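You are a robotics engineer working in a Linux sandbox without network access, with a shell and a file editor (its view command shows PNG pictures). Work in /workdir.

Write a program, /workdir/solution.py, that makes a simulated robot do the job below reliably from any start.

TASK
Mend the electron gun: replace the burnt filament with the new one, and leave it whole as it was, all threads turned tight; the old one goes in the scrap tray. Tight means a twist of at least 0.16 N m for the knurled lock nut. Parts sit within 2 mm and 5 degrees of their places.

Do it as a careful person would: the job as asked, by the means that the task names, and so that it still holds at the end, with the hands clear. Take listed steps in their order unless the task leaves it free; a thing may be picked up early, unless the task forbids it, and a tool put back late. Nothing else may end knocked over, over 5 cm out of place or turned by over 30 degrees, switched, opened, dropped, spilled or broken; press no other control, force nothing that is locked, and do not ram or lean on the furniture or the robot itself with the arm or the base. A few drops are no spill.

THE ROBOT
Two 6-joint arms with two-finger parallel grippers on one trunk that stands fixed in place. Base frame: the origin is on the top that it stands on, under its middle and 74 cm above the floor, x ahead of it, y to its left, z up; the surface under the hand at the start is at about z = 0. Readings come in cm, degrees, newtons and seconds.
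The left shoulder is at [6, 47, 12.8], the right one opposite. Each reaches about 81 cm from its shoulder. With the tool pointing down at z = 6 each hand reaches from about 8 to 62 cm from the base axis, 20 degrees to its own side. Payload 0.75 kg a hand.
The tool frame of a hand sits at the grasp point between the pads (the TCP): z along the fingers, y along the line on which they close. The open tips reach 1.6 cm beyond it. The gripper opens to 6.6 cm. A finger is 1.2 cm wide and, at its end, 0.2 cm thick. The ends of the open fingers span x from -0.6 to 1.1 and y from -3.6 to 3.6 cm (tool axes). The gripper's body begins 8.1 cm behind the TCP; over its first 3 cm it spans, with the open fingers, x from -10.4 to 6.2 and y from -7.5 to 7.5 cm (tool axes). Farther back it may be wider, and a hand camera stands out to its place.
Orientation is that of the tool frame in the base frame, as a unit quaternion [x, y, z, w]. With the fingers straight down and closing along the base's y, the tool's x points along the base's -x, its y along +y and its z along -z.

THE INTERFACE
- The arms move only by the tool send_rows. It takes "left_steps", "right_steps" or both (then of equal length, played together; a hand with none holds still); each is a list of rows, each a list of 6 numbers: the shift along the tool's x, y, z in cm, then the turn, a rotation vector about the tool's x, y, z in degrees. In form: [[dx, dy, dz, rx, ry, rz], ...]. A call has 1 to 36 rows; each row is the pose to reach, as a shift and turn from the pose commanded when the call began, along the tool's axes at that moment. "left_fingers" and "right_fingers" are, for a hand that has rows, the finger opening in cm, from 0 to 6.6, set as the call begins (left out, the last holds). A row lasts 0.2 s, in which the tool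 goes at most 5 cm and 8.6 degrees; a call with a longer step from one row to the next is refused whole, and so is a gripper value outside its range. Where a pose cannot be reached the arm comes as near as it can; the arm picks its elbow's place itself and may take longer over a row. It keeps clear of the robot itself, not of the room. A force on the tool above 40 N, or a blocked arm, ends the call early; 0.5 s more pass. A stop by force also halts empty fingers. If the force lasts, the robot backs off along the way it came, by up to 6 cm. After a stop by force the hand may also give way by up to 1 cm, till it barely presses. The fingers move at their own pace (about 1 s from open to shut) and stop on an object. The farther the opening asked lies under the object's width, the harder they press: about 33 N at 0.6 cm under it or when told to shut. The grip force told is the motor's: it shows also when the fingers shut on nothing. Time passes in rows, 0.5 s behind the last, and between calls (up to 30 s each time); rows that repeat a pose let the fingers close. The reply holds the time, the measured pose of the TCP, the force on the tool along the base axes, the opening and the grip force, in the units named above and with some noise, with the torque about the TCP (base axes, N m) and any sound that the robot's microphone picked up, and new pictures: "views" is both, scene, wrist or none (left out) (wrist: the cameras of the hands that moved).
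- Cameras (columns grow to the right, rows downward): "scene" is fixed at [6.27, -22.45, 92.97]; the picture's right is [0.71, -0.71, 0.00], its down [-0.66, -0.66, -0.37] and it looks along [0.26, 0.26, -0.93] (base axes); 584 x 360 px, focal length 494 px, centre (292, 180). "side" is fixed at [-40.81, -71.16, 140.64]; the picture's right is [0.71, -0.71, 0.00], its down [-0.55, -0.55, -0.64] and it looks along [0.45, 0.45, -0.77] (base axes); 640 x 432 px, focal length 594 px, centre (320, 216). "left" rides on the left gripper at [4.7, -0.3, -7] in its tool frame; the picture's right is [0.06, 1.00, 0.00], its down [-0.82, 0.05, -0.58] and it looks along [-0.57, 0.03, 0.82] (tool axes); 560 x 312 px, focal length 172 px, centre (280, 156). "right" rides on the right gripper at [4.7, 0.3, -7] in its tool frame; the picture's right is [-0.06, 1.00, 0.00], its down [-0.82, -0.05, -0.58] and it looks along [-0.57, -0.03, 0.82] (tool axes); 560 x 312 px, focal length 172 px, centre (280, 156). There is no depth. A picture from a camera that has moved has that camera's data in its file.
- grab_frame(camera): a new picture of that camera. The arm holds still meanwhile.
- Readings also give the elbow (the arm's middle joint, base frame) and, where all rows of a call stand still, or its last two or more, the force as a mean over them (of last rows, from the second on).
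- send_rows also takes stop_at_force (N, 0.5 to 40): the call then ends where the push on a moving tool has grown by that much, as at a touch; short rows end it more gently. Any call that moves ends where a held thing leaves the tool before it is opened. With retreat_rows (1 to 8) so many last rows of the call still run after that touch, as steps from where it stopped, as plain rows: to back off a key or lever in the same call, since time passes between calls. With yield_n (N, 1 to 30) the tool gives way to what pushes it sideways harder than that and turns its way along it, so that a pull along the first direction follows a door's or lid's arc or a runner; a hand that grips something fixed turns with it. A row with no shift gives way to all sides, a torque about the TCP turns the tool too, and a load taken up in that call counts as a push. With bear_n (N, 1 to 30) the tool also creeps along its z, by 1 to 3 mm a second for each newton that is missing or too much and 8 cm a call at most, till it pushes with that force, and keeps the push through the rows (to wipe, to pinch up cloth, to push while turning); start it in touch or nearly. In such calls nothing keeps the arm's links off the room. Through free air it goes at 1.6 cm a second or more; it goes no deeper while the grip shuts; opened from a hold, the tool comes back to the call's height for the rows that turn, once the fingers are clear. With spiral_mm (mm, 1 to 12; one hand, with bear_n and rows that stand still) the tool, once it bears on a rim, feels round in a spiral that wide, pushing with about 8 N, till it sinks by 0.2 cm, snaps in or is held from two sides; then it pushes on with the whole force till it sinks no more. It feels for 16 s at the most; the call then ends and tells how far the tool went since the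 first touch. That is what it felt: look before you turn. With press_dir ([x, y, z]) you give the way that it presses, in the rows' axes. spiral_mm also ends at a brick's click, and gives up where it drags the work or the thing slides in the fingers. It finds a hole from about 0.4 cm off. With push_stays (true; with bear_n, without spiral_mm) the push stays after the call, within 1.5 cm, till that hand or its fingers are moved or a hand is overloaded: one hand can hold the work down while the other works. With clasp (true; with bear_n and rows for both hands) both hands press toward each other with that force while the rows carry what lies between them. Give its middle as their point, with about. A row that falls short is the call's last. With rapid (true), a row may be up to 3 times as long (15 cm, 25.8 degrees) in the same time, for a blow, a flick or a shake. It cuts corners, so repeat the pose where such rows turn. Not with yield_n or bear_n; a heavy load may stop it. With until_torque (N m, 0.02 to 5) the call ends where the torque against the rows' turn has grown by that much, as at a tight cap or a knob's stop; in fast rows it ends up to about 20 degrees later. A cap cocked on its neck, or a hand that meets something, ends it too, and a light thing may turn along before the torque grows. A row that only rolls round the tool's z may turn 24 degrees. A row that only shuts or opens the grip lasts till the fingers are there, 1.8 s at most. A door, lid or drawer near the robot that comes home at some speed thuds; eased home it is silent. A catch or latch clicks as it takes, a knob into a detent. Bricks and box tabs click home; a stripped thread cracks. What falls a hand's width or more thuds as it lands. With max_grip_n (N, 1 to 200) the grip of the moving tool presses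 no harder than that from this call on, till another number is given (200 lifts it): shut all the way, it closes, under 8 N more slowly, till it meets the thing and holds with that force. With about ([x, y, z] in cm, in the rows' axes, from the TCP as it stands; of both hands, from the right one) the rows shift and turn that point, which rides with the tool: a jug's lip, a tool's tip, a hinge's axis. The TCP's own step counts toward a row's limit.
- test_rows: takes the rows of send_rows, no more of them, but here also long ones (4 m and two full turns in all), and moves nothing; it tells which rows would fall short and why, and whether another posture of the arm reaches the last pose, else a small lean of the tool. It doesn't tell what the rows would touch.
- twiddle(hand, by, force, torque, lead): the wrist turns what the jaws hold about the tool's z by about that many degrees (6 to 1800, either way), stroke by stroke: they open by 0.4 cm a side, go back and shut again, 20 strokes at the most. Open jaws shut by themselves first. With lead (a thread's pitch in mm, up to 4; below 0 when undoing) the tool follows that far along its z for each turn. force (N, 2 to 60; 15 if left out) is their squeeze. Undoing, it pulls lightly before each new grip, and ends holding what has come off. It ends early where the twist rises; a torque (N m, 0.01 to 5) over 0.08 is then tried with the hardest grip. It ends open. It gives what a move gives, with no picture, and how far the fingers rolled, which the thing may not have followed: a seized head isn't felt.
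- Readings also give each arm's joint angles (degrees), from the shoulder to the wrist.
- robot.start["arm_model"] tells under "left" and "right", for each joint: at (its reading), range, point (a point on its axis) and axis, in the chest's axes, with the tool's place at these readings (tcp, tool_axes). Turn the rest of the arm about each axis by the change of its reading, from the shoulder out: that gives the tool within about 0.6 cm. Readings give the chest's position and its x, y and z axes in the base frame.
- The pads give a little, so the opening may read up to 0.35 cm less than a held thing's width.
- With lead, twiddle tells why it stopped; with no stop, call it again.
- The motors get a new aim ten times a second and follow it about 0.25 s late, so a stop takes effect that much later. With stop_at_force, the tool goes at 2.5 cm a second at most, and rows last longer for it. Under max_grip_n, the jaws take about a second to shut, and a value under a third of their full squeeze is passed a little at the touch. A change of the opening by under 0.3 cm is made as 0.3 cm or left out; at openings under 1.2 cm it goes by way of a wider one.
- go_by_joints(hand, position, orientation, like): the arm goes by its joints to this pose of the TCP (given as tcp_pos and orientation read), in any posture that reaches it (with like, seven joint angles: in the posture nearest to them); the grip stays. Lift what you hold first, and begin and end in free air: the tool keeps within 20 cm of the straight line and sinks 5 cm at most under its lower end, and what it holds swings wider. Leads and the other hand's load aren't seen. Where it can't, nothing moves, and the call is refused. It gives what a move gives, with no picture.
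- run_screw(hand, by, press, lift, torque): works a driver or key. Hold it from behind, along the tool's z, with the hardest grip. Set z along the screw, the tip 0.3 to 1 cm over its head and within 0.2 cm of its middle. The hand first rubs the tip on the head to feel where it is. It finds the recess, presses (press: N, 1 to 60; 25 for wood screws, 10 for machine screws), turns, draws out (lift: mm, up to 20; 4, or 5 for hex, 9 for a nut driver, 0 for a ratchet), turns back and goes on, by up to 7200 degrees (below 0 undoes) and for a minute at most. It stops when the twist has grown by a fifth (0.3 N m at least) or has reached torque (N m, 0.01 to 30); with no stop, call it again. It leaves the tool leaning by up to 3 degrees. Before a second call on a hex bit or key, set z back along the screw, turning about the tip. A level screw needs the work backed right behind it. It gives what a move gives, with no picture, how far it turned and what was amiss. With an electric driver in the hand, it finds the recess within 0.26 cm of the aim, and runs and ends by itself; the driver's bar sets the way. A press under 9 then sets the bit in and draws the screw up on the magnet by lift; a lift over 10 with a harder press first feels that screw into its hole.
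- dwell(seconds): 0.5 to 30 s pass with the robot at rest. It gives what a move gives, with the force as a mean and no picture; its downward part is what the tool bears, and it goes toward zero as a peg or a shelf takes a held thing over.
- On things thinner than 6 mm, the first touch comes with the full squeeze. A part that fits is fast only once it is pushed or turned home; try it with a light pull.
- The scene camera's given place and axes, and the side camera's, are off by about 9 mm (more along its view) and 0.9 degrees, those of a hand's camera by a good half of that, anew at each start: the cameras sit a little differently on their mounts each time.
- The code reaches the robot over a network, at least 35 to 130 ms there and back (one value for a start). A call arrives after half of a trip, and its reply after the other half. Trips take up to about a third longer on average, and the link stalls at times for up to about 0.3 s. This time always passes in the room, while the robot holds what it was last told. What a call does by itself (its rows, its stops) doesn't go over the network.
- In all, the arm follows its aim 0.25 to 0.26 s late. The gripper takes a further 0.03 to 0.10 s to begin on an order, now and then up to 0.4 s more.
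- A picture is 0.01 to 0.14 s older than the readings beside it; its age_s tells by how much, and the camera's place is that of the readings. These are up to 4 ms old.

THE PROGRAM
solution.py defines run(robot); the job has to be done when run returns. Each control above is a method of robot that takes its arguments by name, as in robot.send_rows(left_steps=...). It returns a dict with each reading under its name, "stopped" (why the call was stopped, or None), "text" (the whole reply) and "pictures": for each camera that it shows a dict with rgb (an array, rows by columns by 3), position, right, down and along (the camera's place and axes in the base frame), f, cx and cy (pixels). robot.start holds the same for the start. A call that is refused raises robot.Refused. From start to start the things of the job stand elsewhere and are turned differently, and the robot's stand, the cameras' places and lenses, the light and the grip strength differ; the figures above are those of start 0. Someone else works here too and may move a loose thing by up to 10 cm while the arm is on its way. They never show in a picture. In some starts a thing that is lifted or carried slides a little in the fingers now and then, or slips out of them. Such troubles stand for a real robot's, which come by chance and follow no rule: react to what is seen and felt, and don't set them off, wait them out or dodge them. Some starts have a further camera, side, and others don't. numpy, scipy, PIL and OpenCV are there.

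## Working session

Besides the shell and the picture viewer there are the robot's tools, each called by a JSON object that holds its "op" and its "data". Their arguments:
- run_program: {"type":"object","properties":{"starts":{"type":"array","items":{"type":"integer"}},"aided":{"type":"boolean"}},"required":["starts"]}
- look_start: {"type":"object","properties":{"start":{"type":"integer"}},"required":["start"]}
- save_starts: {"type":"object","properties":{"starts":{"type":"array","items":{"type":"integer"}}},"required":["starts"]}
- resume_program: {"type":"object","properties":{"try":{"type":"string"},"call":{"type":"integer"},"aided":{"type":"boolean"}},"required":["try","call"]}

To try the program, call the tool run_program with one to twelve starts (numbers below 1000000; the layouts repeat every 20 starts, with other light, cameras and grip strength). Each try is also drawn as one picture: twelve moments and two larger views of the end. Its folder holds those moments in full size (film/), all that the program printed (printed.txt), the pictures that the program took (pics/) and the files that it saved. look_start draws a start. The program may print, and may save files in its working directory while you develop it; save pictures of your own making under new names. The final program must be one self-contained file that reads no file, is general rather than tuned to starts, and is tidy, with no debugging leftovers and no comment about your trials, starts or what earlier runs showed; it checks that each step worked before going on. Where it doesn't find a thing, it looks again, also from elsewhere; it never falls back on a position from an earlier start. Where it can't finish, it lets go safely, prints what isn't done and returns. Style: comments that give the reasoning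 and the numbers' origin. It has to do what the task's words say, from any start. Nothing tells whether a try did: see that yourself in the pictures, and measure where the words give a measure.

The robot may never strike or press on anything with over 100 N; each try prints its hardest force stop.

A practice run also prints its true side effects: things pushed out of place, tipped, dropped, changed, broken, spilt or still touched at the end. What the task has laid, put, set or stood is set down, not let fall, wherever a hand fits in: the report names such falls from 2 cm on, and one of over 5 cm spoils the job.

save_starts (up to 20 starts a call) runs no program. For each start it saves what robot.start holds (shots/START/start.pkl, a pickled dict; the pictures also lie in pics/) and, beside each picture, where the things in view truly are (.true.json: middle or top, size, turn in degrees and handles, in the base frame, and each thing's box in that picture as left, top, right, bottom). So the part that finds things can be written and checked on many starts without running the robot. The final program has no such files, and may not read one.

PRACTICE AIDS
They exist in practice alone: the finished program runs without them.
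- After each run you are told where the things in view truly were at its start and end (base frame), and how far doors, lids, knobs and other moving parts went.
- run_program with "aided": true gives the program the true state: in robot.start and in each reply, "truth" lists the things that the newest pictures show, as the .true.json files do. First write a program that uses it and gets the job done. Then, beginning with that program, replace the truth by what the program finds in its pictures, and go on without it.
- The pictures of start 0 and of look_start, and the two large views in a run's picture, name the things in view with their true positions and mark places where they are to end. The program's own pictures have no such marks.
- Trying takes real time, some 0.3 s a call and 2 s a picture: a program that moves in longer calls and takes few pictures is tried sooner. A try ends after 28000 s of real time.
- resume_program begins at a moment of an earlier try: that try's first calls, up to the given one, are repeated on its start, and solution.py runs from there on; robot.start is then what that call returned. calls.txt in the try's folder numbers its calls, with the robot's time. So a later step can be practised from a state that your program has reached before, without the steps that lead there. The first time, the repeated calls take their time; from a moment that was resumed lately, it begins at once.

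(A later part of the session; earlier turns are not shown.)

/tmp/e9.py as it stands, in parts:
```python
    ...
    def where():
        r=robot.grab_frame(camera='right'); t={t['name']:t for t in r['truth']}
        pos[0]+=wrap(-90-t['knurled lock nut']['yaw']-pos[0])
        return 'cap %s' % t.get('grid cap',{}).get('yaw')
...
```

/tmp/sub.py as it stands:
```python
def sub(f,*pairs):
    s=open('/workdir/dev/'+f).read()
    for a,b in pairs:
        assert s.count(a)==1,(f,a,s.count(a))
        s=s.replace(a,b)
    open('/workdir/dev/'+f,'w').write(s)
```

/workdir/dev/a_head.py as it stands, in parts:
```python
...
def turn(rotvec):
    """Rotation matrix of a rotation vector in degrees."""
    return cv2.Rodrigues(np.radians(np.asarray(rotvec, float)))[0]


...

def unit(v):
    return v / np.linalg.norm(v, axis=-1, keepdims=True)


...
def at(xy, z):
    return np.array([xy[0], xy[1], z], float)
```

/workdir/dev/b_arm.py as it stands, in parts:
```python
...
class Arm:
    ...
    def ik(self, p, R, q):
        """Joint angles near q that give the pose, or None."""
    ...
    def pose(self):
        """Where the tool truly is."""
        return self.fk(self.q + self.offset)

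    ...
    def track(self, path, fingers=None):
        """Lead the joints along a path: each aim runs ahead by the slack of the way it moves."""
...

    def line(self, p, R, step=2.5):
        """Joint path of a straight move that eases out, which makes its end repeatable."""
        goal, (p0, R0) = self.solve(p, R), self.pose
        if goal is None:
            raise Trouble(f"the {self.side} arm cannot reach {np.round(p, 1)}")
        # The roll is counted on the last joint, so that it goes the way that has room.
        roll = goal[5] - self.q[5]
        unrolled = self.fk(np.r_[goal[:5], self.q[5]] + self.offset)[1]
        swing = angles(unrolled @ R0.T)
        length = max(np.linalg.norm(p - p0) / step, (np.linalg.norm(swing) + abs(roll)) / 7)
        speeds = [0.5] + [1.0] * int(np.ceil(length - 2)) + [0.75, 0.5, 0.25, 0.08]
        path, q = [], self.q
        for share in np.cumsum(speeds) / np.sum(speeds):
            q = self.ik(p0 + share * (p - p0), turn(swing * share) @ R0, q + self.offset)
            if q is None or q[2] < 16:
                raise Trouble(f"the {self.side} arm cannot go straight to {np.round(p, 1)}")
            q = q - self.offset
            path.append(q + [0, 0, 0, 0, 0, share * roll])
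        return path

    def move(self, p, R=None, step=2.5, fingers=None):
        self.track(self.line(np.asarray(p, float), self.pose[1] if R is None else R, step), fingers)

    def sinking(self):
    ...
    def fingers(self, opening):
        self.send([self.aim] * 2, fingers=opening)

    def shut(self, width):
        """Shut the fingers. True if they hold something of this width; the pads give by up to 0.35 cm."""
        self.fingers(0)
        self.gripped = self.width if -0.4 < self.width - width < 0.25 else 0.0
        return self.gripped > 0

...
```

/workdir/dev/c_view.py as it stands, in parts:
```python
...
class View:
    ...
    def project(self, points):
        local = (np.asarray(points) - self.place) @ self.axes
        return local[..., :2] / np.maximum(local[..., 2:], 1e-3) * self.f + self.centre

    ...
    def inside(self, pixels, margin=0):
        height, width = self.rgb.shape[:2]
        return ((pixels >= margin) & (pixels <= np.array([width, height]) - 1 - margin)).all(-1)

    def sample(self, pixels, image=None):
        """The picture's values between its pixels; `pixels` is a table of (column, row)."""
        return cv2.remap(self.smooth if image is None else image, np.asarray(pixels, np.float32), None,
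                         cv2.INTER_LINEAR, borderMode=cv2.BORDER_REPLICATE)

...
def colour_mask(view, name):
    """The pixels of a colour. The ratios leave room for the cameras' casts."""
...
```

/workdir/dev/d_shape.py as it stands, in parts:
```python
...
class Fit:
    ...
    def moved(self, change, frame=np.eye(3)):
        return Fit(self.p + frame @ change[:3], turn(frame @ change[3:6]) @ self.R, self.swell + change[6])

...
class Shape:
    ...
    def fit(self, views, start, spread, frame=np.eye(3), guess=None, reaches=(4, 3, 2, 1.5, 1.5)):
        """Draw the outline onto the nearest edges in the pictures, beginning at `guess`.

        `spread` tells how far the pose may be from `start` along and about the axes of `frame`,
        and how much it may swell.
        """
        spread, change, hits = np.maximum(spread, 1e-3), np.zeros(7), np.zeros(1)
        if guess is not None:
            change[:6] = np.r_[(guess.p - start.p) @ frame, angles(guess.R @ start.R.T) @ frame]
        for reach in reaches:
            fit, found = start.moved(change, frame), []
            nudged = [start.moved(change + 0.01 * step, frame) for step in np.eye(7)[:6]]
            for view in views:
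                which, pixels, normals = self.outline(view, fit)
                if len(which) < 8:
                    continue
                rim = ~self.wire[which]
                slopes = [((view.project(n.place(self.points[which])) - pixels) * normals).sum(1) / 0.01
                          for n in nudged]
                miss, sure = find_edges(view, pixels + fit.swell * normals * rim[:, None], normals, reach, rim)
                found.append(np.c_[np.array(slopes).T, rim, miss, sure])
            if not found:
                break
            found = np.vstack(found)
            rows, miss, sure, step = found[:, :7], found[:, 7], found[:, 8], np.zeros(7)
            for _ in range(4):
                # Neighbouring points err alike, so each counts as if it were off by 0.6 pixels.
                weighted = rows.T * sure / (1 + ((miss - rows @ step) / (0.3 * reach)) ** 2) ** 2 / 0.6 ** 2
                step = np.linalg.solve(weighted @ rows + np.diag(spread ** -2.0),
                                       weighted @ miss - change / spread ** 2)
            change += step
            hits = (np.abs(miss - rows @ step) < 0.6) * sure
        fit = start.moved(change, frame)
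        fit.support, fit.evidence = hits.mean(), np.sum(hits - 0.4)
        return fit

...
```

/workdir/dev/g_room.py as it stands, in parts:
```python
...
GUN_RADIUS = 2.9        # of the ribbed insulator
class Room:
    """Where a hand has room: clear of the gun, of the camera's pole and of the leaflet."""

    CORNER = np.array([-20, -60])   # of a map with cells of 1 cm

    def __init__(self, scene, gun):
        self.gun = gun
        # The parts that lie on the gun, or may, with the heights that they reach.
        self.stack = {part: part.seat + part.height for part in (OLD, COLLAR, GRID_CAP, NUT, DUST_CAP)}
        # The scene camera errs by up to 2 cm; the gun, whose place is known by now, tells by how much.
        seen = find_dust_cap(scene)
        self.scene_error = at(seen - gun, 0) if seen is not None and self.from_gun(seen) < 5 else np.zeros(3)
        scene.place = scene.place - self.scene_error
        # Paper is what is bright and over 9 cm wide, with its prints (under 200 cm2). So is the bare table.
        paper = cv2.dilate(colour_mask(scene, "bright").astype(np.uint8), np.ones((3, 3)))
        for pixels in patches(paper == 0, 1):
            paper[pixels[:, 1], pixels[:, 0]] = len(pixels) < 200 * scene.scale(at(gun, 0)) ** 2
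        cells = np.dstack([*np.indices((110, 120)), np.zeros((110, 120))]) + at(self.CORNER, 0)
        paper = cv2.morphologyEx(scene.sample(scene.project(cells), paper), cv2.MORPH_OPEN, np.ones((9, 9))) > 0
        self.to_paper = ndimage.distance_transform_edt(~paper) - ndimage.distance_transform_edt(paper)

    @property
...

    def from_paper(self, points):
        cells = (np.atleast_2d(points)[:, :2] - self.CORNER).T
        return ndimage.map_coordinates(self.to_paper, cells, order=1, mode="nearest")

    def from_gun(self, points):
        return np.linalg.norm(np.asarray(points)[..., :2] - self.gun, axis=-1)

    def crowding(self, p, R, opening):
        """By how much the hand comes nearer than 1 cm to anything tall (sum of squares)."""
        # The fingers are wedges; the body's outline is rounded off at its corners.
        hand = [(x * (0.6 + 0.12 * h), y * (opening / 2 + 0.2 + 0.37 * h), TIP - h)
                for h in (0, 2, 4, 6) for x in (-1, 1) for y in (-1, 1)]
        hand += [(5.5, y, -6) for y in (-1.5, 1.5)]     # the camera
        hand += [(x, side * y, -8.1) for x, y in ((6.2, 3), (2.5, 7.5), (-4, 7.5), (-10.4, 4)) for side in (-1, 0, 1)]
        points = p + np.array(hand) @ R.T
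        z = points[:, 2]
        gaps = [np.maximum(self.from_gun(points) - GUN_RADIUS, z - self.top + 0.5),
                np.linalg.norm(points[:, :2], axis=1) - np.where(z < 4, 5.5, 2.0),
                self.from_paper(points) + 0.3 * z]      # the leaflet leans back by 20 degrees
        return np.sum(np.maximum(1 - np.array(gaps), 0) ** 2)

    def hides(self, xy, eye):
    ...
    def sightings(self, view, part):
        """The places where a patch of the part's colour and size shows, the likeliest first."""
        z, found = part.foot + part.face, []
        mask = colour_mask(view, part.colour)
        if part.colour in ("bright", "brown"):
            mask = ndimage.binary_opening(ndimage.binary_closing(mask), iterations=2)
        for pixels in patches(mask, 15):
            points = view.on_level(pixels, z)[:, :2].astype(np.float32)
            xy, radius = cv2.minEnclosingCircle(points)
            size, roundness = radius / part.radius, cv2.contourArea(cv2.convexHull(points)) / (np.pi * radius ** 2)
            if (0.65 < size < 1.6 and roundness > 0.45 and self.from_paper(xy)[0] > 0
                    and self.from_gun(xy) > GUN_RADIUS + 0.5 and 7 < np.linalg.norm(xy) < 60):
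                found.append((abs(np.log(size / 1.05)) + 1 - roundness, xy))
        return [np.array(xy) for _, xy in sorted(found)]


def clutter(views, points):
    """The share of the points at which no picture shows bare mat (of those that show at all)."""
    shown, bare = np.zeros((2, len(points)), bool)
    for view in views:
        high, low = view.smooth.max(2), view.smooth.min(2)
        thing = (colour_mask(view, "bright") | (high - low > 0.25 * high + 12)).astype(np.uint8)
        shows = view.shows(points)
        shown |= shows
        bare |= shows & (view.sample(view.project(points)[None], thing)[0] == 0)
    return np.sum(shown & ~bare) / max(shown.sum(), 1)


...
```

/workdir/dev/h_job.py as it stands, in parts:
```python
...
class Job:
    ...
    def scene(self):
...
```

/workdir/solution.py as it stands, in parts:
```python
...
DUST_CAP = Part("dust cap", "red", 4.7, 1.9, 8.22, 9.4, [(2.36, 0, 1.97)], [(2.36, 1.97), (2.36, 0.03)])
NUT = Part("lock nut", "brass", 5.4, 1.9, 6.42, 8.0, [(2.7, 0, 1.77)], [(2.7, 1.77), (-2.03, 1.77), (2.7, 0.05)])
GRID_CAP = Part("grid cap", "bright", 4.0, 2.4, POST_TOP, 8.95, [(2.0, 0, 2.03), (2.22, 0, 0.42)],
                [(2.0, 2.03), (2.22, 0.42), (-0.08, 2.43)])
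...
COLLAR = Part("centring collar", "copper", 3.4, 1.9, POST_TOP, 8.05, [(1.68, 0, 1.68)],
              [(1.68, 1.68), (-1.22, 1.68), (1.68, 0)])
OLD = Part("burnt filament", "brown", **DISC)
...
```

```bash
cd /workdir; sed -n 341,680p dev/h_job.py
```

```text
        self.lift(arm, max(self.room.top + part.foot, fit.p[2]) + part.grip + 1.0)

    def fetch(self, part, liked):
        """Find a part on the bench and lift it."""
        arm, fit, views = self.find(part, liked)
        fit = settled(settled(fit, part.foot), PLATE_TOP + part.foot)
        middle, opening = fit.place(UP * part.face / 2), part.width + 1.4
        prints = np.array([(x, side * (opening / 2 + y), 0) for x in (-0.7, 0, 0.7) for y in (0, 0.6) for side in (-1, 1)])

        def cost(R):
            return 6 * clutter(views, middle + prints @ R.T) + askew(fit, R)

        self.grasp(arm, part, fit, self.best_yaw(arm, part.grip_point(fit), opening, cost))
        del self.places[part]
        self.lift(arm, arm.pose[0][2] + 3.5)

    def obtain(self, part, liked):
        """Get a part into a hand, from the gun or from wherever it lies."""
        if self.held is None and part in self.room.stack:
            arm = liked or self.right
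            fit = self.on_gun(part, arm)
            if fit is not None:
                self.take_off(arm, part, fit)
        if self.held is None:
            self.fetch(part, liked)

    # -------------------------------------------------------------- setting down

    def release(self):
        arm, part, _ = self.held
        arm.relax()
        arm.fingers(arm.width + 1.1)
        self.held = None
        self.lift(arm, arm.pose[0][2] - part.grip + part.height + TIP + 1.0)

    def set_down(self, xy, floor, R):
        arm, part, hold = self.held
        R = turn(np.degrees(np.cross(R @ hold.R[:, 2], UP))) @ R    # the part is to stand upright
        p = at(xy, floor + part.foot) - R @ hold.p
        self.travel(arm, p + UP * 3, R)
        arm.approach(p, R, above=1.0, tries=1)
        for _ in range(2):
            borne = arm.lower(p[2] - 0.8)
            note('set', part.name, borne, arm.pose[0] - p, trail(arm, p[2]))  #D
            if arm.pose[0][2] < p[2] + 0.6:
                break
        else:
            raise Trouble(f"something is in the way of the {part.name}")
        self.places[part] = (arm.pose[0] + R @ hold.p)[:2]
        self.release()

    def park(self):
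        """Stand the held part on free mat beside the gun."""
        arm, part, _ = self.held
        gun, R = self.room.gun, upright(0)
        spots = [gun + [x, -y * arm.sign] for x in np.arange(-12, 9, 1.5) for y in np.arange(13, 32, 1.5)]
        spots = [xy for xy in spots if self.room.crowding(at(xy, part.grip), R, OPEN) == 0
                 and all(np.linalg.norm(xy - other) > 7.4 for other in self.places.values())]
        spots.sort(key=lambda xy: np.linalg.norm(xy - gun - [-1, -10 * arm.sign]))
        around = np.vstack([circle(int(6 * r)) * r * [0.8, 1, 1] for r in np.arange(0.5, 5, 0.6)]) + UP
        while spots:
            xy = spots[0]
            tag('park ' + part.name)  #D
            view = self.look_from(arm, at(xy + [3, 7 * arm.sign], 14), R)
            self.check_hold(view)
            points = at(xy - [0.5, 0], 0) + around
            note('park', xy, view.shows(points).mean(), clutter([view], points))  #D
            if clutter([view], points) < 0.015:
                return self.set_down(xy, 0, R)
            spots = [other for other in spots if np.linalg.norm(other - xy) > 4]
        raise Trouble(f"there is no free place for the {part.name}")

    def put_on(self, under):
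        """Lower the held part into its place; `under` is what it goes onto."""
        arm, part, hold = self.held
        gun, seat = self.room.gun, part.seat + (THREAD if part is NUT else 0)
        clear = self.room.top + part.foot + 1.2
        target = Fit(at(gun, POST_TOP if under is POST else under.seat), turn(UP * (self.survey.yaw + 90)))

        def over(yaw, past=0):
            # The tool's pose that holds the part upright and turned to yaw, over its place or past it.
            R = turn(UP * yaw) @ hold.R.T
            return at(gun, clear) - R @ hold.p - past * unit(R[:, 0] * [1, 1, 0]), R

        def strain(yaw):
            p, R = over(yaw)
            q = arm.solve(p, R)
            if q is None or abs(q[5]) > 166:
                return np.inf
            return abs(wrap(heading(R) - 25 * arm.sign)) / 90 + max(0, 50 - q[2]) / 10

        # A filament's pins fit either way round; the other parts fit at any turn.
        yaw = min(target.yaw, target.yaw + 180, key=strain) if part.foot else -heading(hold.R.T)
        caught = []
        for _ in range(9):
            # One picture shows both the part and its place, so the camera's own error drops out.
            tag('sight ' + part.name)  #D
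            view = self.look_from(arm, *over(yaw, 4))
            hold = self.check_hold(view)
            seen = getattr(under, "plain", under).fit([view], target, [0.15, 0.15, 0.02, 0, 0, 1.0, 0.3])
            note('target', seen.p - at(gun, target.p[2]), seen.yaw, seen.support)  #D
            if part in (GRID_CAP, NUT) and seen.support < 0.35 and self.sound is not under:
                self.park()
                self.persist(self.mount, under)
                raise Trouble(f"the {under.name} had to be seen to first")
            xy = gun - self.drift if part is DUST_CAP else seen.p[:2] if seen.support > 0.55 else gun
            R, offset = over(yaw)[1], next_offset(caught)
            p = at(xy + offset, seat) - R @ hold.p
            self.travel(arm, p + UP * (clear - seat), R)
            miss = arm.approach(p + UP * (part.mouth - seat), R, above=max(0.3, self.room.top - 0.4 - part.mouth) + 0.5)
            borne = arm.lower(p[2] - 0.3)
            note('lowered', part.name, 'off', offset, 'miss', miss[:2], arm.tries, borne, arm.pose[0] - p, 'yaw %.0f' % heading(R))  #D
            note('      ', trail(arm, p[2]))  #D
            # Well inside its guide, a part is let go; drawn back, it could take along what is under it.
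            if arm.pose[0][2] - p[2] < (0.25 if part is NUT else 0.55 * (part.mouth - seat)):
                self.room.stack[part] = seat + part.height
                return
            caught.append(offset + miss[:2])
            self.sound = None
            self.lift(arm, p[2] + clear - seat)
        self.park()     # taking it anew also measures it anew
        raise Trouble(f"the {part.name} does not go into its place")

    # -------------------------------------------------------------- the nut

    def regrip(self, arm, wound):
        """Take the nut anew with the wrist wound that far. The other joints keep their aims."""
        arm.fingers(OPEN)
        low = NUT.seat + THREAD / 2 + NUT.grip - arm.pose[0][2]
        if abs(low) > 0.3:
            arm.shift(UP * 0.7 * low)
        arm.roll(wound - arm.wound, 20)
        if not arm.shut(NUT.width):
            raise Dropped("the fingers lost the lock nut")
        note('regrip', arm.pose[0] - at(self.room.gun, 0), arm.width, arm.force)  #D

    def unscrew(self):
        """Turn the held nut to the left till a light pull lifts it."""
        arm = self.held[0]
        arm.relax()
        for stroke in range(10):
            arm.roll(SWING - arm.wound, 7 if stroke == 0 else 12)
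            p = arm.pose[0]  #D
            free = arm.tug()
            note('unscrew', stroke, p - at(self.room.gun, 0), np.array(arm.log))  #D
            if free:
                return
            self.regrip(arm, -SWING)
        raise Trouble("the lock nut does not come off")

    def nudge_grid_cap(self, arm, R):
        """Push the grid cap into the nut's middle along the line of the fingers. False if it was there.

        The arm cannot be set finer than half a millimetre, but the fingers can. So the hand stands
        still, 2.5 mm to one side, and the nearer finger comes in by what the cap is still off.
        """
        p = at(self.room.gun, GRID_CAP.seat + GRID_CAP.face - 0.45 + TIP)
        arm.move(p + UP * 1.5, R, fingers=OPEN)
        opening, pushed = None, False
        for _ in range(16):
            tag('centre')  #D
            view = self.look(arm)
            nut, cap = (part.fit([view], Fit(at(p, part.seat)), [0.3, 0.3, 0.05, 0, 0, 0, 0.3])
                        .within(view.tcp, view.tool).p[1] for part in (NUT, GRID_CAP))
            side = np.sign(cap - nut)
            note('  centre %.0f' % heading(R), 'hand', 10 * nut, 'z', view.tcp[2] - p[2], 'cap', 10 * (cap - nut), opening)  #D
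            if abs(cap - nut) < 0.012:
                break
            if side * nut < 0.1 or abs(view.tcp[2] - p[2]) > 0.3:
                arm.approach(p - 0.25 * side * R[:, 1], R, within=0.1, tries=3)
                opening = None
                continue
            # The first time, the pad stays 0.8 mm short, which is what its place is known to.
            opening = (opening or GRID_CAP.width + 2 * (side * cap + 0.08)) - 2 * max(abs(cap - nut), 0.02)
            arm.fingers(opening)
            note('      w', opening, arm.width)  #D
            arm.fingers(OPEN)
            pushed = True
        return pushed

    def centre_grid_cap(self):
        """Let go of the nut, centre the grid cap in it, and take the nut again."""
        arm = self.held[0]
        self.release()
        for count, yaw in enumerate((90, 0, 90, 0)):
            if not self.nudge_grid_cap(arm, upright(yaw)) and count:
                break
        self.grasp(arm, NUT, Fit(at(self.room.gun, NUT.seat)), heading(arm.pose[1]) + SWING - arm.wound)

    def screw_down(self, by):
        """Turn the held nut to the right, by that much at most. True if it got tight.

        The wrist's friction shows in the torque, so the twist is what it has beyond that of the
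        free run. The twist is over 0.2 N m in the last ten degrees, where the wrist creeps; then
        the nut stops hard. The turn ends at 0.38 N m, well before the fingers slip.
        """
        arm = self.held[0]
        friction, turned, creep, loaded = [0.14], 0.0, 0, 0
        arm.relax()
        trace = []  #D
        while turned < by - 3 or creep:
            if arm.wound < (-SWING - 25 if creep else -SWING + 5):
                self.regrip(arm, SWING)
            before = arm.wound
            if creep:
                arm.roll(-0.7, 1)
            elif arm.roll(-min(105, SWING + arm.wound, by - turned), 3, until_torque=0.18):
                friction.append(arm.torque[2])
            else:
                creep = 20
            turned += before - arm.wound
            twist = arm.torque[2] - np.median(friction)
            trace.append('%.0f/%.2f' % (turned, twist))  #D
            loaded += twist > 0.18
            creep = max(creep - 1, 4 * (twist > 0.18))
            if twist > 0.38 or loaded > 30:
                note('tight', np.median(friction), *trace)  #D
                return True
        note('not tight', np.median(friction), *trace)  #D
        return False

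    def tighten(self):
        """Run the held nut down to its seat.

        The grid cap has half a millimetre of play in the nut. If it touches the nut's lip, the
        nut runs on past its seat and at last drags the cap and the filament round. So the cap is
        centred before the last stroke, and that stroke is taken back if it finds no seat.
        """
        if self.screw_down(TURNS * 360 - 170):
            raise Trouble("the lock nut jams on its thread")
        for _ in range(6):
            self.centre_grid_cap()
            if self.screw_down(2 * SWING - 10):
                return
            self.held[0].roll(2 * SWING - 10, 12)
        if not self.screw_down(TURNS * 360):
            raise Trouble("the lock nut does not get tight")

    # -------------------------------------------------------------- the steps

    def remove(self, part):
        self.obtain(part, self.right)
        self.park()

    def discard(self):
        """Set the burnt filament down in the scrap tray."""
        xy = next((xy for xy in map(find_tray, self.vantages()) if xy is not None), None)
        if xy is None:
            raise Trouble("the scrap tray was not found")
        self.obtain(OLD, self.arm_for(xy))
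        arm = self.held[0]
        for _ in range(5):
            R = upright(self.best_yaw(arm, at(xy, TRAY_FLOOR + PIN + OLD.grip), 4))
            tag('tray')  #D
            view = self.look_from(arm, at(xy, 15) - R[:, 0] * 1.5, R)
            before, xy = xy, find_tray(view)
            note('tray', before, xy)  #D
            if xy is None:
                break
            if self.held is None:
                if np.linalg.norm(xy - self.places[OLD]) < 3:
                    return
                raise Trouble("the burnt filament is not in the scrap tray")
            if np.linalg.norm(xy - before) < 2:
                self.check_hold(view)
                self.set_down(xy, TRAY_FLOOR, R)
        raise Trouble("the scrap tray is no longer where it was")

    def sits(self, part, arm):
        """Look whether a part sits right on the gun; its pose if it does."""
        fit = self.on_gun(part, arm)
        T(self, part)  #D
        if fit is None or fit.tilt > 5 or abs(fit.p[2] - part.seat) > 0.25:
            return None
        self.sound = part
        return fit

    def mount(self, part):
        """Put a part on the gun, and see that it sits right."""
        if self.held is None and part in self.room.stack and part not in (NUT, DUST_CAP) and self.sits(part, self.right):
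            return
        self.obtain(part, None if part is NEW else self.right)
        arm = self.held[0]
        self.put_on(UNDER[part])
        if part is NUT:
            self.tighten()
        self.release()
        fit = self.sits(part, arm)
        if fit is None:
            raise Trouble(f"the {part.name} does not sit right")
        # The nut centres what is under it, but the dust cap has 3 mm of play. The look errs by 0.6 mm.
        if part is DUST_CAP and self.room.from_gun(fit.p) > 0.13:
            self.drift += 0.6 * np.clip(fit.p[:2] - self.room.gun, -0.2, 0.2)
            raise Trouble("the dust cap sits off the middle")

    def recover(self, trouble):
        """After a failed step: let go of what is lost or fast, and get the hands clear."""
        if self.held:
            arm, part, _ = self.held
            over_gun = self.room.from_gun(arm.pose[0]) < 5
            if isinstance(trouble, Dropped):
                self.held, self.places[part] = None, arm.pose[0][:2]
                if over_gun:
                    self.room.stack.setdefault(part, self.room.top + part.height + part.foot)
            elif over_gun and part is NUT and not arm.tug():
                self.room.stack.setdefault(part, NUT.seat + THREAD + NUT.height)
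                self.release()
        for arm in (self.right, self.left):
            if arm not in self.resting:
                if not self.holds(arm):
                    arm.fingers(max(arm.width + 1.1, 4.0))
                self.lift(arm, arm.pose[0][2] + 3 * (self.room is None or self.room.from_gun(arm.pose[0]) < 5))
                self.rise(arm, 14)

    def persist(self, step, *arguments):
        """Try a step up to six times. Each try begins with a look, so it copes with moved things."""
        failure = None
        for _ in range(6):
            try:
                if failure:
                    self.recover(failure)
                return step(*arguments)
            except Trouble as trouble:
                print(f"Hitch: {trouble}.")
                note('HITCH', trouble)  #D
                failure = trouble
        raise failure

    def withdraw(self, trouble):
        """Stand what is held on the mat, and take the hands away."""
        for step in (lambda: self.recover(trouble), lambda: self.held and self.park(),
                     lambda: self.rest(self.right), lambda: self.rest(self.left)):
            try:
                step()
            except Trouble as more:
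                print(f"Hitch: {more}.")
```

```bash
cd /workdir; ls runs | tail -30 | tr '\n' ' '; echo; ls runs/038_start13; cat runs/038_start13/printed.txt | head -20; cat /tmp/sub.py /tmp/xt.py /tmp/c7.py dev/replay.py dev/mont.py; nproc; free -g | head -2; df -h /workdir | tail -1
```

```text
036_start12 036_start2 036_start3 036_start4 036_start6 036_start7 036_start9 037_start0 037_start1 037_start11 037_start2 037_start3 037_start4 037_start7 038_start1 038_start13 038_start15 038_start17 038_start18 038_start19 038_start3 038_start4 038_start5 038_start7 038_start8 038_start9 039_start15 039_start3 039_start4 039_start9 
calls.txt
film
film.png
log.pkl
notes.txt
pics
printed.txt
snap.pkl
solution.py
state.pkl
Hitch: the part left the right hand.
Hitch: the grid cap was not found.
Hitch: the grid cap is no longer where it was.
Hitch: the grid cap is no longer where it was.
Hitch: the grid cap is no longer where it was.
Hitch: the grid cap is no longer where it was.
Stopped, as the grid cap is no longer where it was. Not done: take off the grid cap; take off the centring collar; put the burnt filament in the scrap tray; fit the new filament; fit the centring collar; fit the grid cap; fit the lock nut; fit the dust cap.
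def sub(f,*pairs):
    s=open('/workdir/dev/'+f).read()
    for a,b in pairs:
        assert s.count(a)==1,(f,a,s.count(a))
        s=s.replace(a,b)
    open('/workdir/dev/'+f,'w').write(s)
def tools(robot,j,arm):
    def nut():
        r=robot.grab_frame(camera=arm.side); return [(t['centre'][2],t['yaw'],t.get('tilt')) for t in r['truth'] if t['name']=='knurled lock nut'][0]
    def regrip(w):
        arm.fingers(OPEN)
        low = NUT.seat + THREAD / 2 + NUT.grip - arm.pose[0][2]
        if abs(low) > 0.3: arm.shift(UP * 0.7 * low)
        arm.roll(w - arm.wound, 20); arm.shut(NUT.width)
    def spin(total,step=12,**o):
        done=0; s=np.sign(total)
        while abs(total)-done>2:
            if s*arm.wound>SWING-5: regrip(-s*SWING)
            b=arm.wound; ok=arm.roll(s*min(abs(total)-done,SWING-s*b,step*35),step,**o); done+=abs(arm.wound-b)
            if not ok: return done,True
        return done,False
    def down(more=180):
        arm.relax(); t0=nut(); a=spin(-1380)[0]; b,stop=spin(-more,3,until_torque=0.18)
        note('DOWN',t0,a+b,stop,nut()); T(j,NUT)
    return nut,regrip,spin,down
# offline test of locate/tumbled on logged examine views
import sys; sys.path.insert(0,'/workdir/dev')
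from replay import *; from mont import *
import numpy as np, time, re
S=load_solution()
P={'dust cap':S.DUST_CAP,'knurled lock nut':S.NUT,'grid cap':S.GRID_CAP,'centring collar':S.COLLAR,'copper spacer':S.SPACER,'new filament':S.NEW,'burnt filament':S.OLD}
def groups(run):
    vs=views_of(S,run,''); g=[]
    for v in vs:
        if v.tag.startswith('examine') and (not g or g[-1].tag==v.tag) :
            g.append(v)
            if len(g)==3: yield g; g=[]
        else:
            if g: yield g
            g=[v] if v.tag.startswith('examine') else []
def cases(run):
    st=pickle.load(open(f'runs/{run}/state.pkl','rb')); seen=set()
    for g in groups(run):
        c=g[-1].tcp[:2]; T={t['name']:t for v in g for t in v.truth}
        for n,t in T.items():
            if n in P and t['centre'][2]<5 and np.linalg.norm(c-t['centre'][:2])<3.5 and (n,tuple(t['centre'])) not in seen:
                seen.add((n,tuple(t['centre']))); part=P[n]
                if n=='centring collar' and 'copper spacer' in T and np.linalg.norm(np.subtract(T['copper spacer']['centre'],t['centre']))<1: part=S.PAIR
                if n=='copper spacer' and 'centring collar' in T and np.linalg.norm(np.subtract(T['centring collar']['centre'],t['centre']))<1: continue
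                for v in g: v.blocks=[(S.Fit(S.at(st['xy'],0)),[(2.9,1,6.2),(2.1,1,7.15)])]
                yield part,t,g,st['xy']
if __name__=='__main__':
  ims=[];lab=[]
  for run in sys.argv[1:]:
    for part,t,g,gun in cases(run):
        t0=time.time(); xy=np.array(t['centre'][:2])+[0.5,-0.4]; fl=[0,1] if np.linalg.norm(xy-gun)<10 else [0]
        u=S.locate(part,g,xy,fl,1.5); o=S.tumbled(part,g,xy,fl,1.5); b=S.likeliest(part,g,o,0)
        f=lambda x:'None' if x is None else 't%d s%.2f e%d z%.2f'%(x.tilt,x.support,x.evidence,part.span(x)[0])
        flip=S.likeliest(part,g,[x for x in o if b and x.R[:,2]@b.R[:,2]<0.5],0)
        print(run[-7:],part.name[:12],len(g),'true',t['tilt'],'| usual',f(u),'| odd',f(b),'| 2nd',f(flip),'%.1fs'%(time.time()-t0))
        if t['tilt']>40 and b:
            for v in (g[0],g[-1]): ims.append(draw(S,v,[(part,b)],half=50,k=3)); lab.append(part.name)
  if ims: mont(ims,'/tmp/m.png',cols=4,labels=lab)
import sys,glob,types; sys.path.insert(0,'/workdir/dev')
from log import *
def load_solution(extra=''):
    m=types.ModuleType('sol'); src=''.join(open(f).read() for f in sorted(glob.glob('/workdir/dev/[a-k]_*.py')))
    exec(compile(src+extra,'sol','exec'),m.__dict__); m.np.set_printoptions(suppress=True,linewidth=200,precision=2); return m
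class Fake:
    def __init__(s,start): s.start=start
def views_of(S,run,pat='',root=None,cal=None):
    import re
    log=load_log(f'/workdir/runs/{run}/log.pkl'); st=pickle.load(open(f'/workdir/runs/{cal or run}/state.pkl','rb'))
    start=pickle.load(open('/workdir/runs/'+(root or st.get('root',run))+'/log.pkl','rb'))[2]
    arms={s:S.Arm(Fake(start),s) for s in('left','right')}
    if 'offset' in st: arms['right'].offset=st['offset']; arms['right'].mount_error=st['mount_error']
    for s,(o,m,*b) in st.get('arms',{}).items(): arms[s].offset=o; arms[s].mount_error=m; arms[s].base=b[0] if b else arms[s].base
    out=[]
    for n,kw,rep,t in log:
        for a in arms.values():
            if a.side+'_tcp_pos' in rep and a.side+'_joint angles' in rep: a.take(rep)
        if n=='grab_frame' and kw['camera'] in arms and re.search(pat,t):
            v=S.HandView(rep['pictures'][kw['camera']],arms[kw['camera']]); v.tag=t; v.truth=rep.get('truth'); out.append(v)
    return out
def draw(S,v,items,half=65,k=4,centre=None):
    import cv2,numpy as np
    c=(v.project(items[0][1].p+S.UP) if centre is None else np.array(centre)).round().astype(int)
    M=np.array([[k,0,-k*(c[0]-half)],[0,k,-k*(c[1]-half)]],float)
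    im=cv2.warpAffine(np.clip(v.rgb,0,255).astype("u1"),M,(2*half*k,2*half*k),flags=cv2.INTER_CUBIC)
    for (shape,fit),col in zip(items,[(0,255,0),(255,0,255),(0,128,255),(255,255,0)]*9):
        P=shape.outline(v,fit)[1] if hasattr(shape,'outline') else v.project(fit.place(shape))
        for p in P: cv2.circle(im,tuple((((p-c+half)*k)*16).round().astype(int).tolist()),14,col,-1,cv2.LINE_AA,4)
    return im
import sys,glob
from PIL import Image, ImageDraw
def mont(files,out,cols=3,scale=1,crop=None,rot=0,labels=None):
    ims=[]
    for k,f in enumerate(files):
        i=Image.open(f).convert('RGB') if isinstance(f,str) else Image.fromarray(f)
        if crop: i=i.crop(crop)
        if rot: i=i.rotate(rot,expand=True)
        if scale!=1: i=i.resize((int(i.width*scale),int(i.height*scale)),Image.BICUBIC)
        ImageDraw.Draw(i).text((2,2),labels[k] if labels else (f.split('/')[-1] if isinstance(f,str) else str(k)),fill=(0,255,0))
        ims.append(i)
    w=max(i.width for i in ims);h=max(i.height for i in ims)
    W=Image.new('RGB',(w*min(cols,len(ims)),h*((len(ims)+cols-1)//cols)))
    for j,i in enumerate(ims): W.paste(i,((j%cols)*w,(j//cols)*h))
    W.save(out)
def plot(series,out='/tmp/m.png',w=1200,h=130,names=None):
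    import numpy as np
    W=Image.new('RGB',(w,h*len(series)),'white'); d=ImageDraw.Draw(W)
    for k,s in enumerate(series):
        s=np.array(s,float); s=s[:,None] if s.ndim==1 else s; lo,hi=np.nanmin(s),np.nanmax(s)+1e-9
        for c,col in zip(s.T,('blue','red','green','orange','black','purple')):
            pts=[(40+i*(w-50)/max(1,len(c)-1),k*h+8+(hi-v)/(hi-lo)*(h-16)) for i,v in enumerate(c)]
            d.line(pts,fill=col)
            for x,y in pts: d.ellipse((x-1.5,y-1.5,x+1.5,y+1.5),fill=col)
        d.text((0,k*h+2),'%.2f'%hi,fill='black'); d.text((0,k*h+h-14),'%.2f'%lo,fill='black'); d.line((0,k*h,w,k*h),fill='grey')
        if names: d.text((0,k*h+h/2),names[k],fill='black')
    W.save(out)
2
               total        used        free      shared  buff/cache   available
Mem:               3           0           3           0           0           3
/dev/vda        252G  9.2G   72G  12% /
```

```bash
cd /workdir; cat > /tmp/ed1.py <<'EOF'
import sys; sys.path.insert(0,'/tmp')
from sub import sub
sub('b_arm.py',
('''    def line(self, p, R, step=2.5):
        """Joint path of a straight move that eases out, which makes its end repeatable."""
''','''    def line(self, p, R, step=2.5, level=lambda point: -np.inf):
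        """Joint path of a straight move that eases out, which makes its end repeatable.

        `level` gives the least height at each place on the way.
        """
'''),
('''            q = self.ik(p0 + share * (p - p0), turn(swing * share) @ R0, q + self.offset)
''','''            point = p0 + share * (p - p0)
            q = self.ik(at(point, max(point[2], level(point))), turn(swing * share) @ R0, q + self.offset)
'''),
('''    def move(self, p, R=None, step=2.5, fingers=None):
        self.track(self.line(np.asarray(p, float), self.pose[1] if R is None else R, step), fingers)
''','''    def move(self, p, R=None, fingers=None, **way):
        self.track(self.line(np.asarray(p, float), self.pose[1] if R is None else R, **way), fingers)
'''),
('''    def shut(self, width):
        """Shut the fingers. True if they hold something of this width; the pads give by up to 0.35 cm."""
        self.fingers(0)
        self.gripped = self.width if -0.4 < self.width - width < 0.25 else 0.0
''','''    def shut(self, width, more=0.25):
        """Shut the fingers. True if they hold something of this width; the pads give by up to 0.35 cm."""
        self.fingers(0)
        self.gripped = self.width if -0.4 < self.width - width < more else 0.0
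'''))
sub('a_head.py',
('''def unit(v):''','''def pitched(R):
    """Whether the fingers are well off the vertical."""
    return R[2, 2] > -0.96


def unit(v):'''))
sub('d_shape.py',
('''        spread, change, hits = np.maximum(spread, 1e-3), np.zeros(7), np.zeros(1)
''','''        spread, change, hits, rim = np.maximum(spread, 1e-3), np.zeros(7), np.zeros(1), np.ones(1)
'''),
('''            hits = (np.abs(miss - rows @ step) < 0.6) * sure
        fit = start.moved(change, frame)
        fit.support, fit.evidence = hits.mean(), np.sum(hits - 0.4)
''','''            hits, rim = (np.abs(miss - rows @ step) < 0.6) * sure, rows[:, 6]
        fit = start.moved(change, frame)
        # Glare can wash out the thin wires, so a wire that is not seen tells little.
        fit.support, fit.evidence = np.average(hits, weights=0.5 + 0.5 * rim), np.sum(hits - 0.1 - 0.3 * rim)
'''),
('''                found.append(np.c_[np.array(slopes).T, rim, miss, sure])
            if not found:
                break
''','''                found.append(np.c_[np.array(slopes).T, rim, miss, sure])
            if not found:
                return fit
'''),
('''        spread, change, hits, rim = np.maximum(spread, 1e-3), np.zeros(7), np.zeros(1), np.ones(1)
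''','''        spread, change = np.maximum(spread, 1e-3), np.zeros(7)
'''))
sub('g_room.py',
('''    """Where a hand has room: clear of the gun, of the camera's pole and of the leaflet."""
''','''    """Where the parts are, and where a hand has room: clear of the gun, the camera's pole and the leaflet."""
'''),
('''for part in (OLD, COLLAR, GRID_CAP, NUT, DUST_CAP)}
''','''for part in (OLD, PAIR, GRID_CAP, NUT, DUST_CAP)}
        self.places = {}        # where each part that is off the gun was last put or seen
        self.fallen = set()     # the parts that may lie any way up
'''),
('''        cells = np.dstack([*np.indices((110, 120)), np.zeros((110, 120))]) + at(self.CORNER, 0)
        paper = cv2.morphologyEx(scene.sample(scene.project(cells), paper), cv2.MORPH_OPEN, np.ones((9, 9))) > 0
        self.to_paper = ndimage.distance_transform_edt(~paper) - ndimage.distance_transform_edt(paper)
''','''        cells = scene.project(np.dstack([*np.indices((110, 120)), np.zeros((110, 120))]) + at(self.CORNER, 0))
        paper = cv2.morphologyEx(scene.sample(cells, paper), cv2.MORPH_OPEN, np.ones((9, 9))) > 0
        self.to_paper = ndimage.distance_transform_edt(~paper) - ndimage.distance_transform_edt(paper)
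        self.to_thing = ndimage.distance_transform_edt((scene.sample(cells, things(scene)) == 0) | paper)
'''),
('''    def from_paper(self, points):
        cells = (np.atleast_2d(points)[:, :2] - self.CORNER).T
        return ndimage.map_coordinates(self.to_paper, cells, order=1, mode="nearest")
''','''    def read(self, distances, points):
        cells = (np.atleast_2d(points)[:, :2] - self.CORNER).T
        return ndimage.map_coordinates(distances, cells, order=1, mode="nearest")

    def from_paper(self, points):
        return self.read(self.to_paper, points)
'''),
('''        """By how much the hand comes nearer than 1 cm to anything tall (sum of squares)."""
''','''        """By how much the hand comes nearer than 1 cm to anything in its way (sum of squares)."""
'''),
('''        hand += [(5.5, y, -6) for y in (-1.5, 1.5)]     # the camera
        hand += [(x, side * y, -8.1) for x, y in ((6.2, 3), (2.5, 7.5), (-4, 7.5), (-10.4, 4)) for side in (-1, 0, 1)]
        points = p + np.array(hand) @ R.T
        z = points[:, 2]
        gaps = [np.maximum(self.from_gun(points) - GUN_RADIUS, z - self.top + 0.5),
                np.linalg.norm(points[:, :2], axis=1) - np.where(z < 4, 5.5, 2.0),
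                self.from_paper(points) + 0.3 * z]      # the leaflet leans back by 20 degrees
        return np.sum(np.maximum(1 - np.array(gaps), 0) ** 2)
''','''        body = [(5.5, y, -6) for y in (-1.5, 1.5)]      # the camera
        body += [(x, side * y, -back) for x, y in ((6.2, 3), (2.5, 7.5), (-4, 7.5), (-10.4, 4))
                 for side in (-1, 0, 1) for back in (8.1, 12, 16)[:1 + 2 * pitched(R)]]
        points = p + np.array(hand + body) @ R.T
        z = points[:, 2]
        # Only a pitched hand's body comes down to the loose things, which are up to 3 cm high.
        loose = np.min([self.read(self.to_thing, points) - 1]
                       + [np.linalg.norm(points[:, :2] - xy, axis=1) - 3 for xy in self.places.values()], axis=0)
        gaps = [np.maximum(self.from_gun(points) - GUN_RADIUS, z - self.top + 0.5),
                np.linalg.norm(points[:, :2], axis=1) - np.where(z < 4, 5.5, 2.0),
                self.from_paper(points) + 0.3 * z,      # the leaflet leans back by 20 degrees
                np.maximum(loose, z - 3)[len(hand):]]
        return np.sum(np.maximum(1 - np.concatenate(gaps), 0) ** 2)
'''),
('''        mask = colour_mask(view, part.colour)
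        if part.colour in ("bright", "brown"):
            mask = ndimage.binary_opening(ndimage.binary_closing(mask), iterations=2)
''','''        mask = colour_mask(view, part.colour).astype(np.uint8)
        for other, xy in self.places.items():
            outline = view.project(at(xy, other.foot) + other.points * [1.05, 1.05, 1])
            if other is not part and view.inside(outline).any():
                cv2.fillConvexPoly(mask, cv2.convexHull(outline.round().astype(np.int32)), 0)
        if part.colour in ("bright", "brown"):
            mask = ndimage.binary_opening(ndimage.binary_closing(mask), iterations=2)
'''),
('''roundness > 0.45 and''','''roundness > (0.3 if part in self.fallen else 0.45) and'''),
('''def clutter(views, points):''','''def things(view):
    """A mask of all that is brighter or more coloured than the mat."""
    high, low = view.smooth.max(2), view.smooth.min(2)
    return (colour_mask(view, "bright") | (high - low > 0.25 * high + 12)).astype(np.uint8)


def clutter(views, points):'''),
('''        high, low = view.smooth.max(2), view.smooth.min(2)
        thing = (colour_mask(view, "bright") | (high - low > 0.25 * high + 12)).astype(np.uint8)
        shows = view.shows(points)
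        shown |= shows
        bare |= shows & (view.sample(view.project(points)[None], thing)[0] == 0)
''','''        shows = view.shows(points)
        shown |= shows
        bare |= shows & (view.sample(view.project(points)[None], things(view))[0] == 0)
'''))
EOF
python3 /tmp/ed1.py; grep -n "roundness >" -B3 -A3 dev/g_room.py; grep -n "centre\b.*fil\|SLID" runs/038_start1/notes.txt | head; grep -h "^[0-9]*: park\|tray " runs/038_start3/notes.txt runs/038_start5/notes.txt
```

```text
82-            points = view.on_level(pixels, z)[:, :2].astype(np.float32)
83-            xy, radius = cv2.minEnclosingCircle(points)
84-            size, roundness = radius / part.radius, cv2.contourArea(cv2.convexHull(points)) / (np.pi * radius ** 2)
85:            if (0.65 < size < 1.6 and roundness > (0.3 if part in self.fallen else 0.45) and self.from_paper(xy)[0] > 0
86-                    and self.from_gun(xy) > GUN_RADIUS + 0.5 and 7 < np.linalg.norm(xy) < 60):
87-                found.append((abs(np.log(size / 1.05)) + 1 - roundness, xy))
88-        return [np.array(xy) for _, xy in sorted(found)]
108: park [20.88 -13.55] 0.98 0.00
188: park [28.38 -13.55] 1.00 0.00
221: park [13.38 -13.55] 0.98 0.00
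257: park [20.88 -21.05] 1.00 0.00
295: tray [33.55 17.37] [34.78 17.36]
312: tray [34.78 17.36] [34.63 17.29]
98: park [22.59 -8.16] 1.00 0.02
100: park [27.09 -8.16] 0.98 0.00
186: park [19.59 -8.16] 0.99 0.10
188: park [21.09 -12.66] 1.00 0.00
220: park [15.09 -8.16] 0.98 0.02
222: park [28.59 -15.66] 1.00 0.00
259: park [15.09 -8.16] 0.98 0.01
298: tray [13.58 21.70] [14.65 21.12]
316: tray [14.65 21.12] [13.81 21.16]
```

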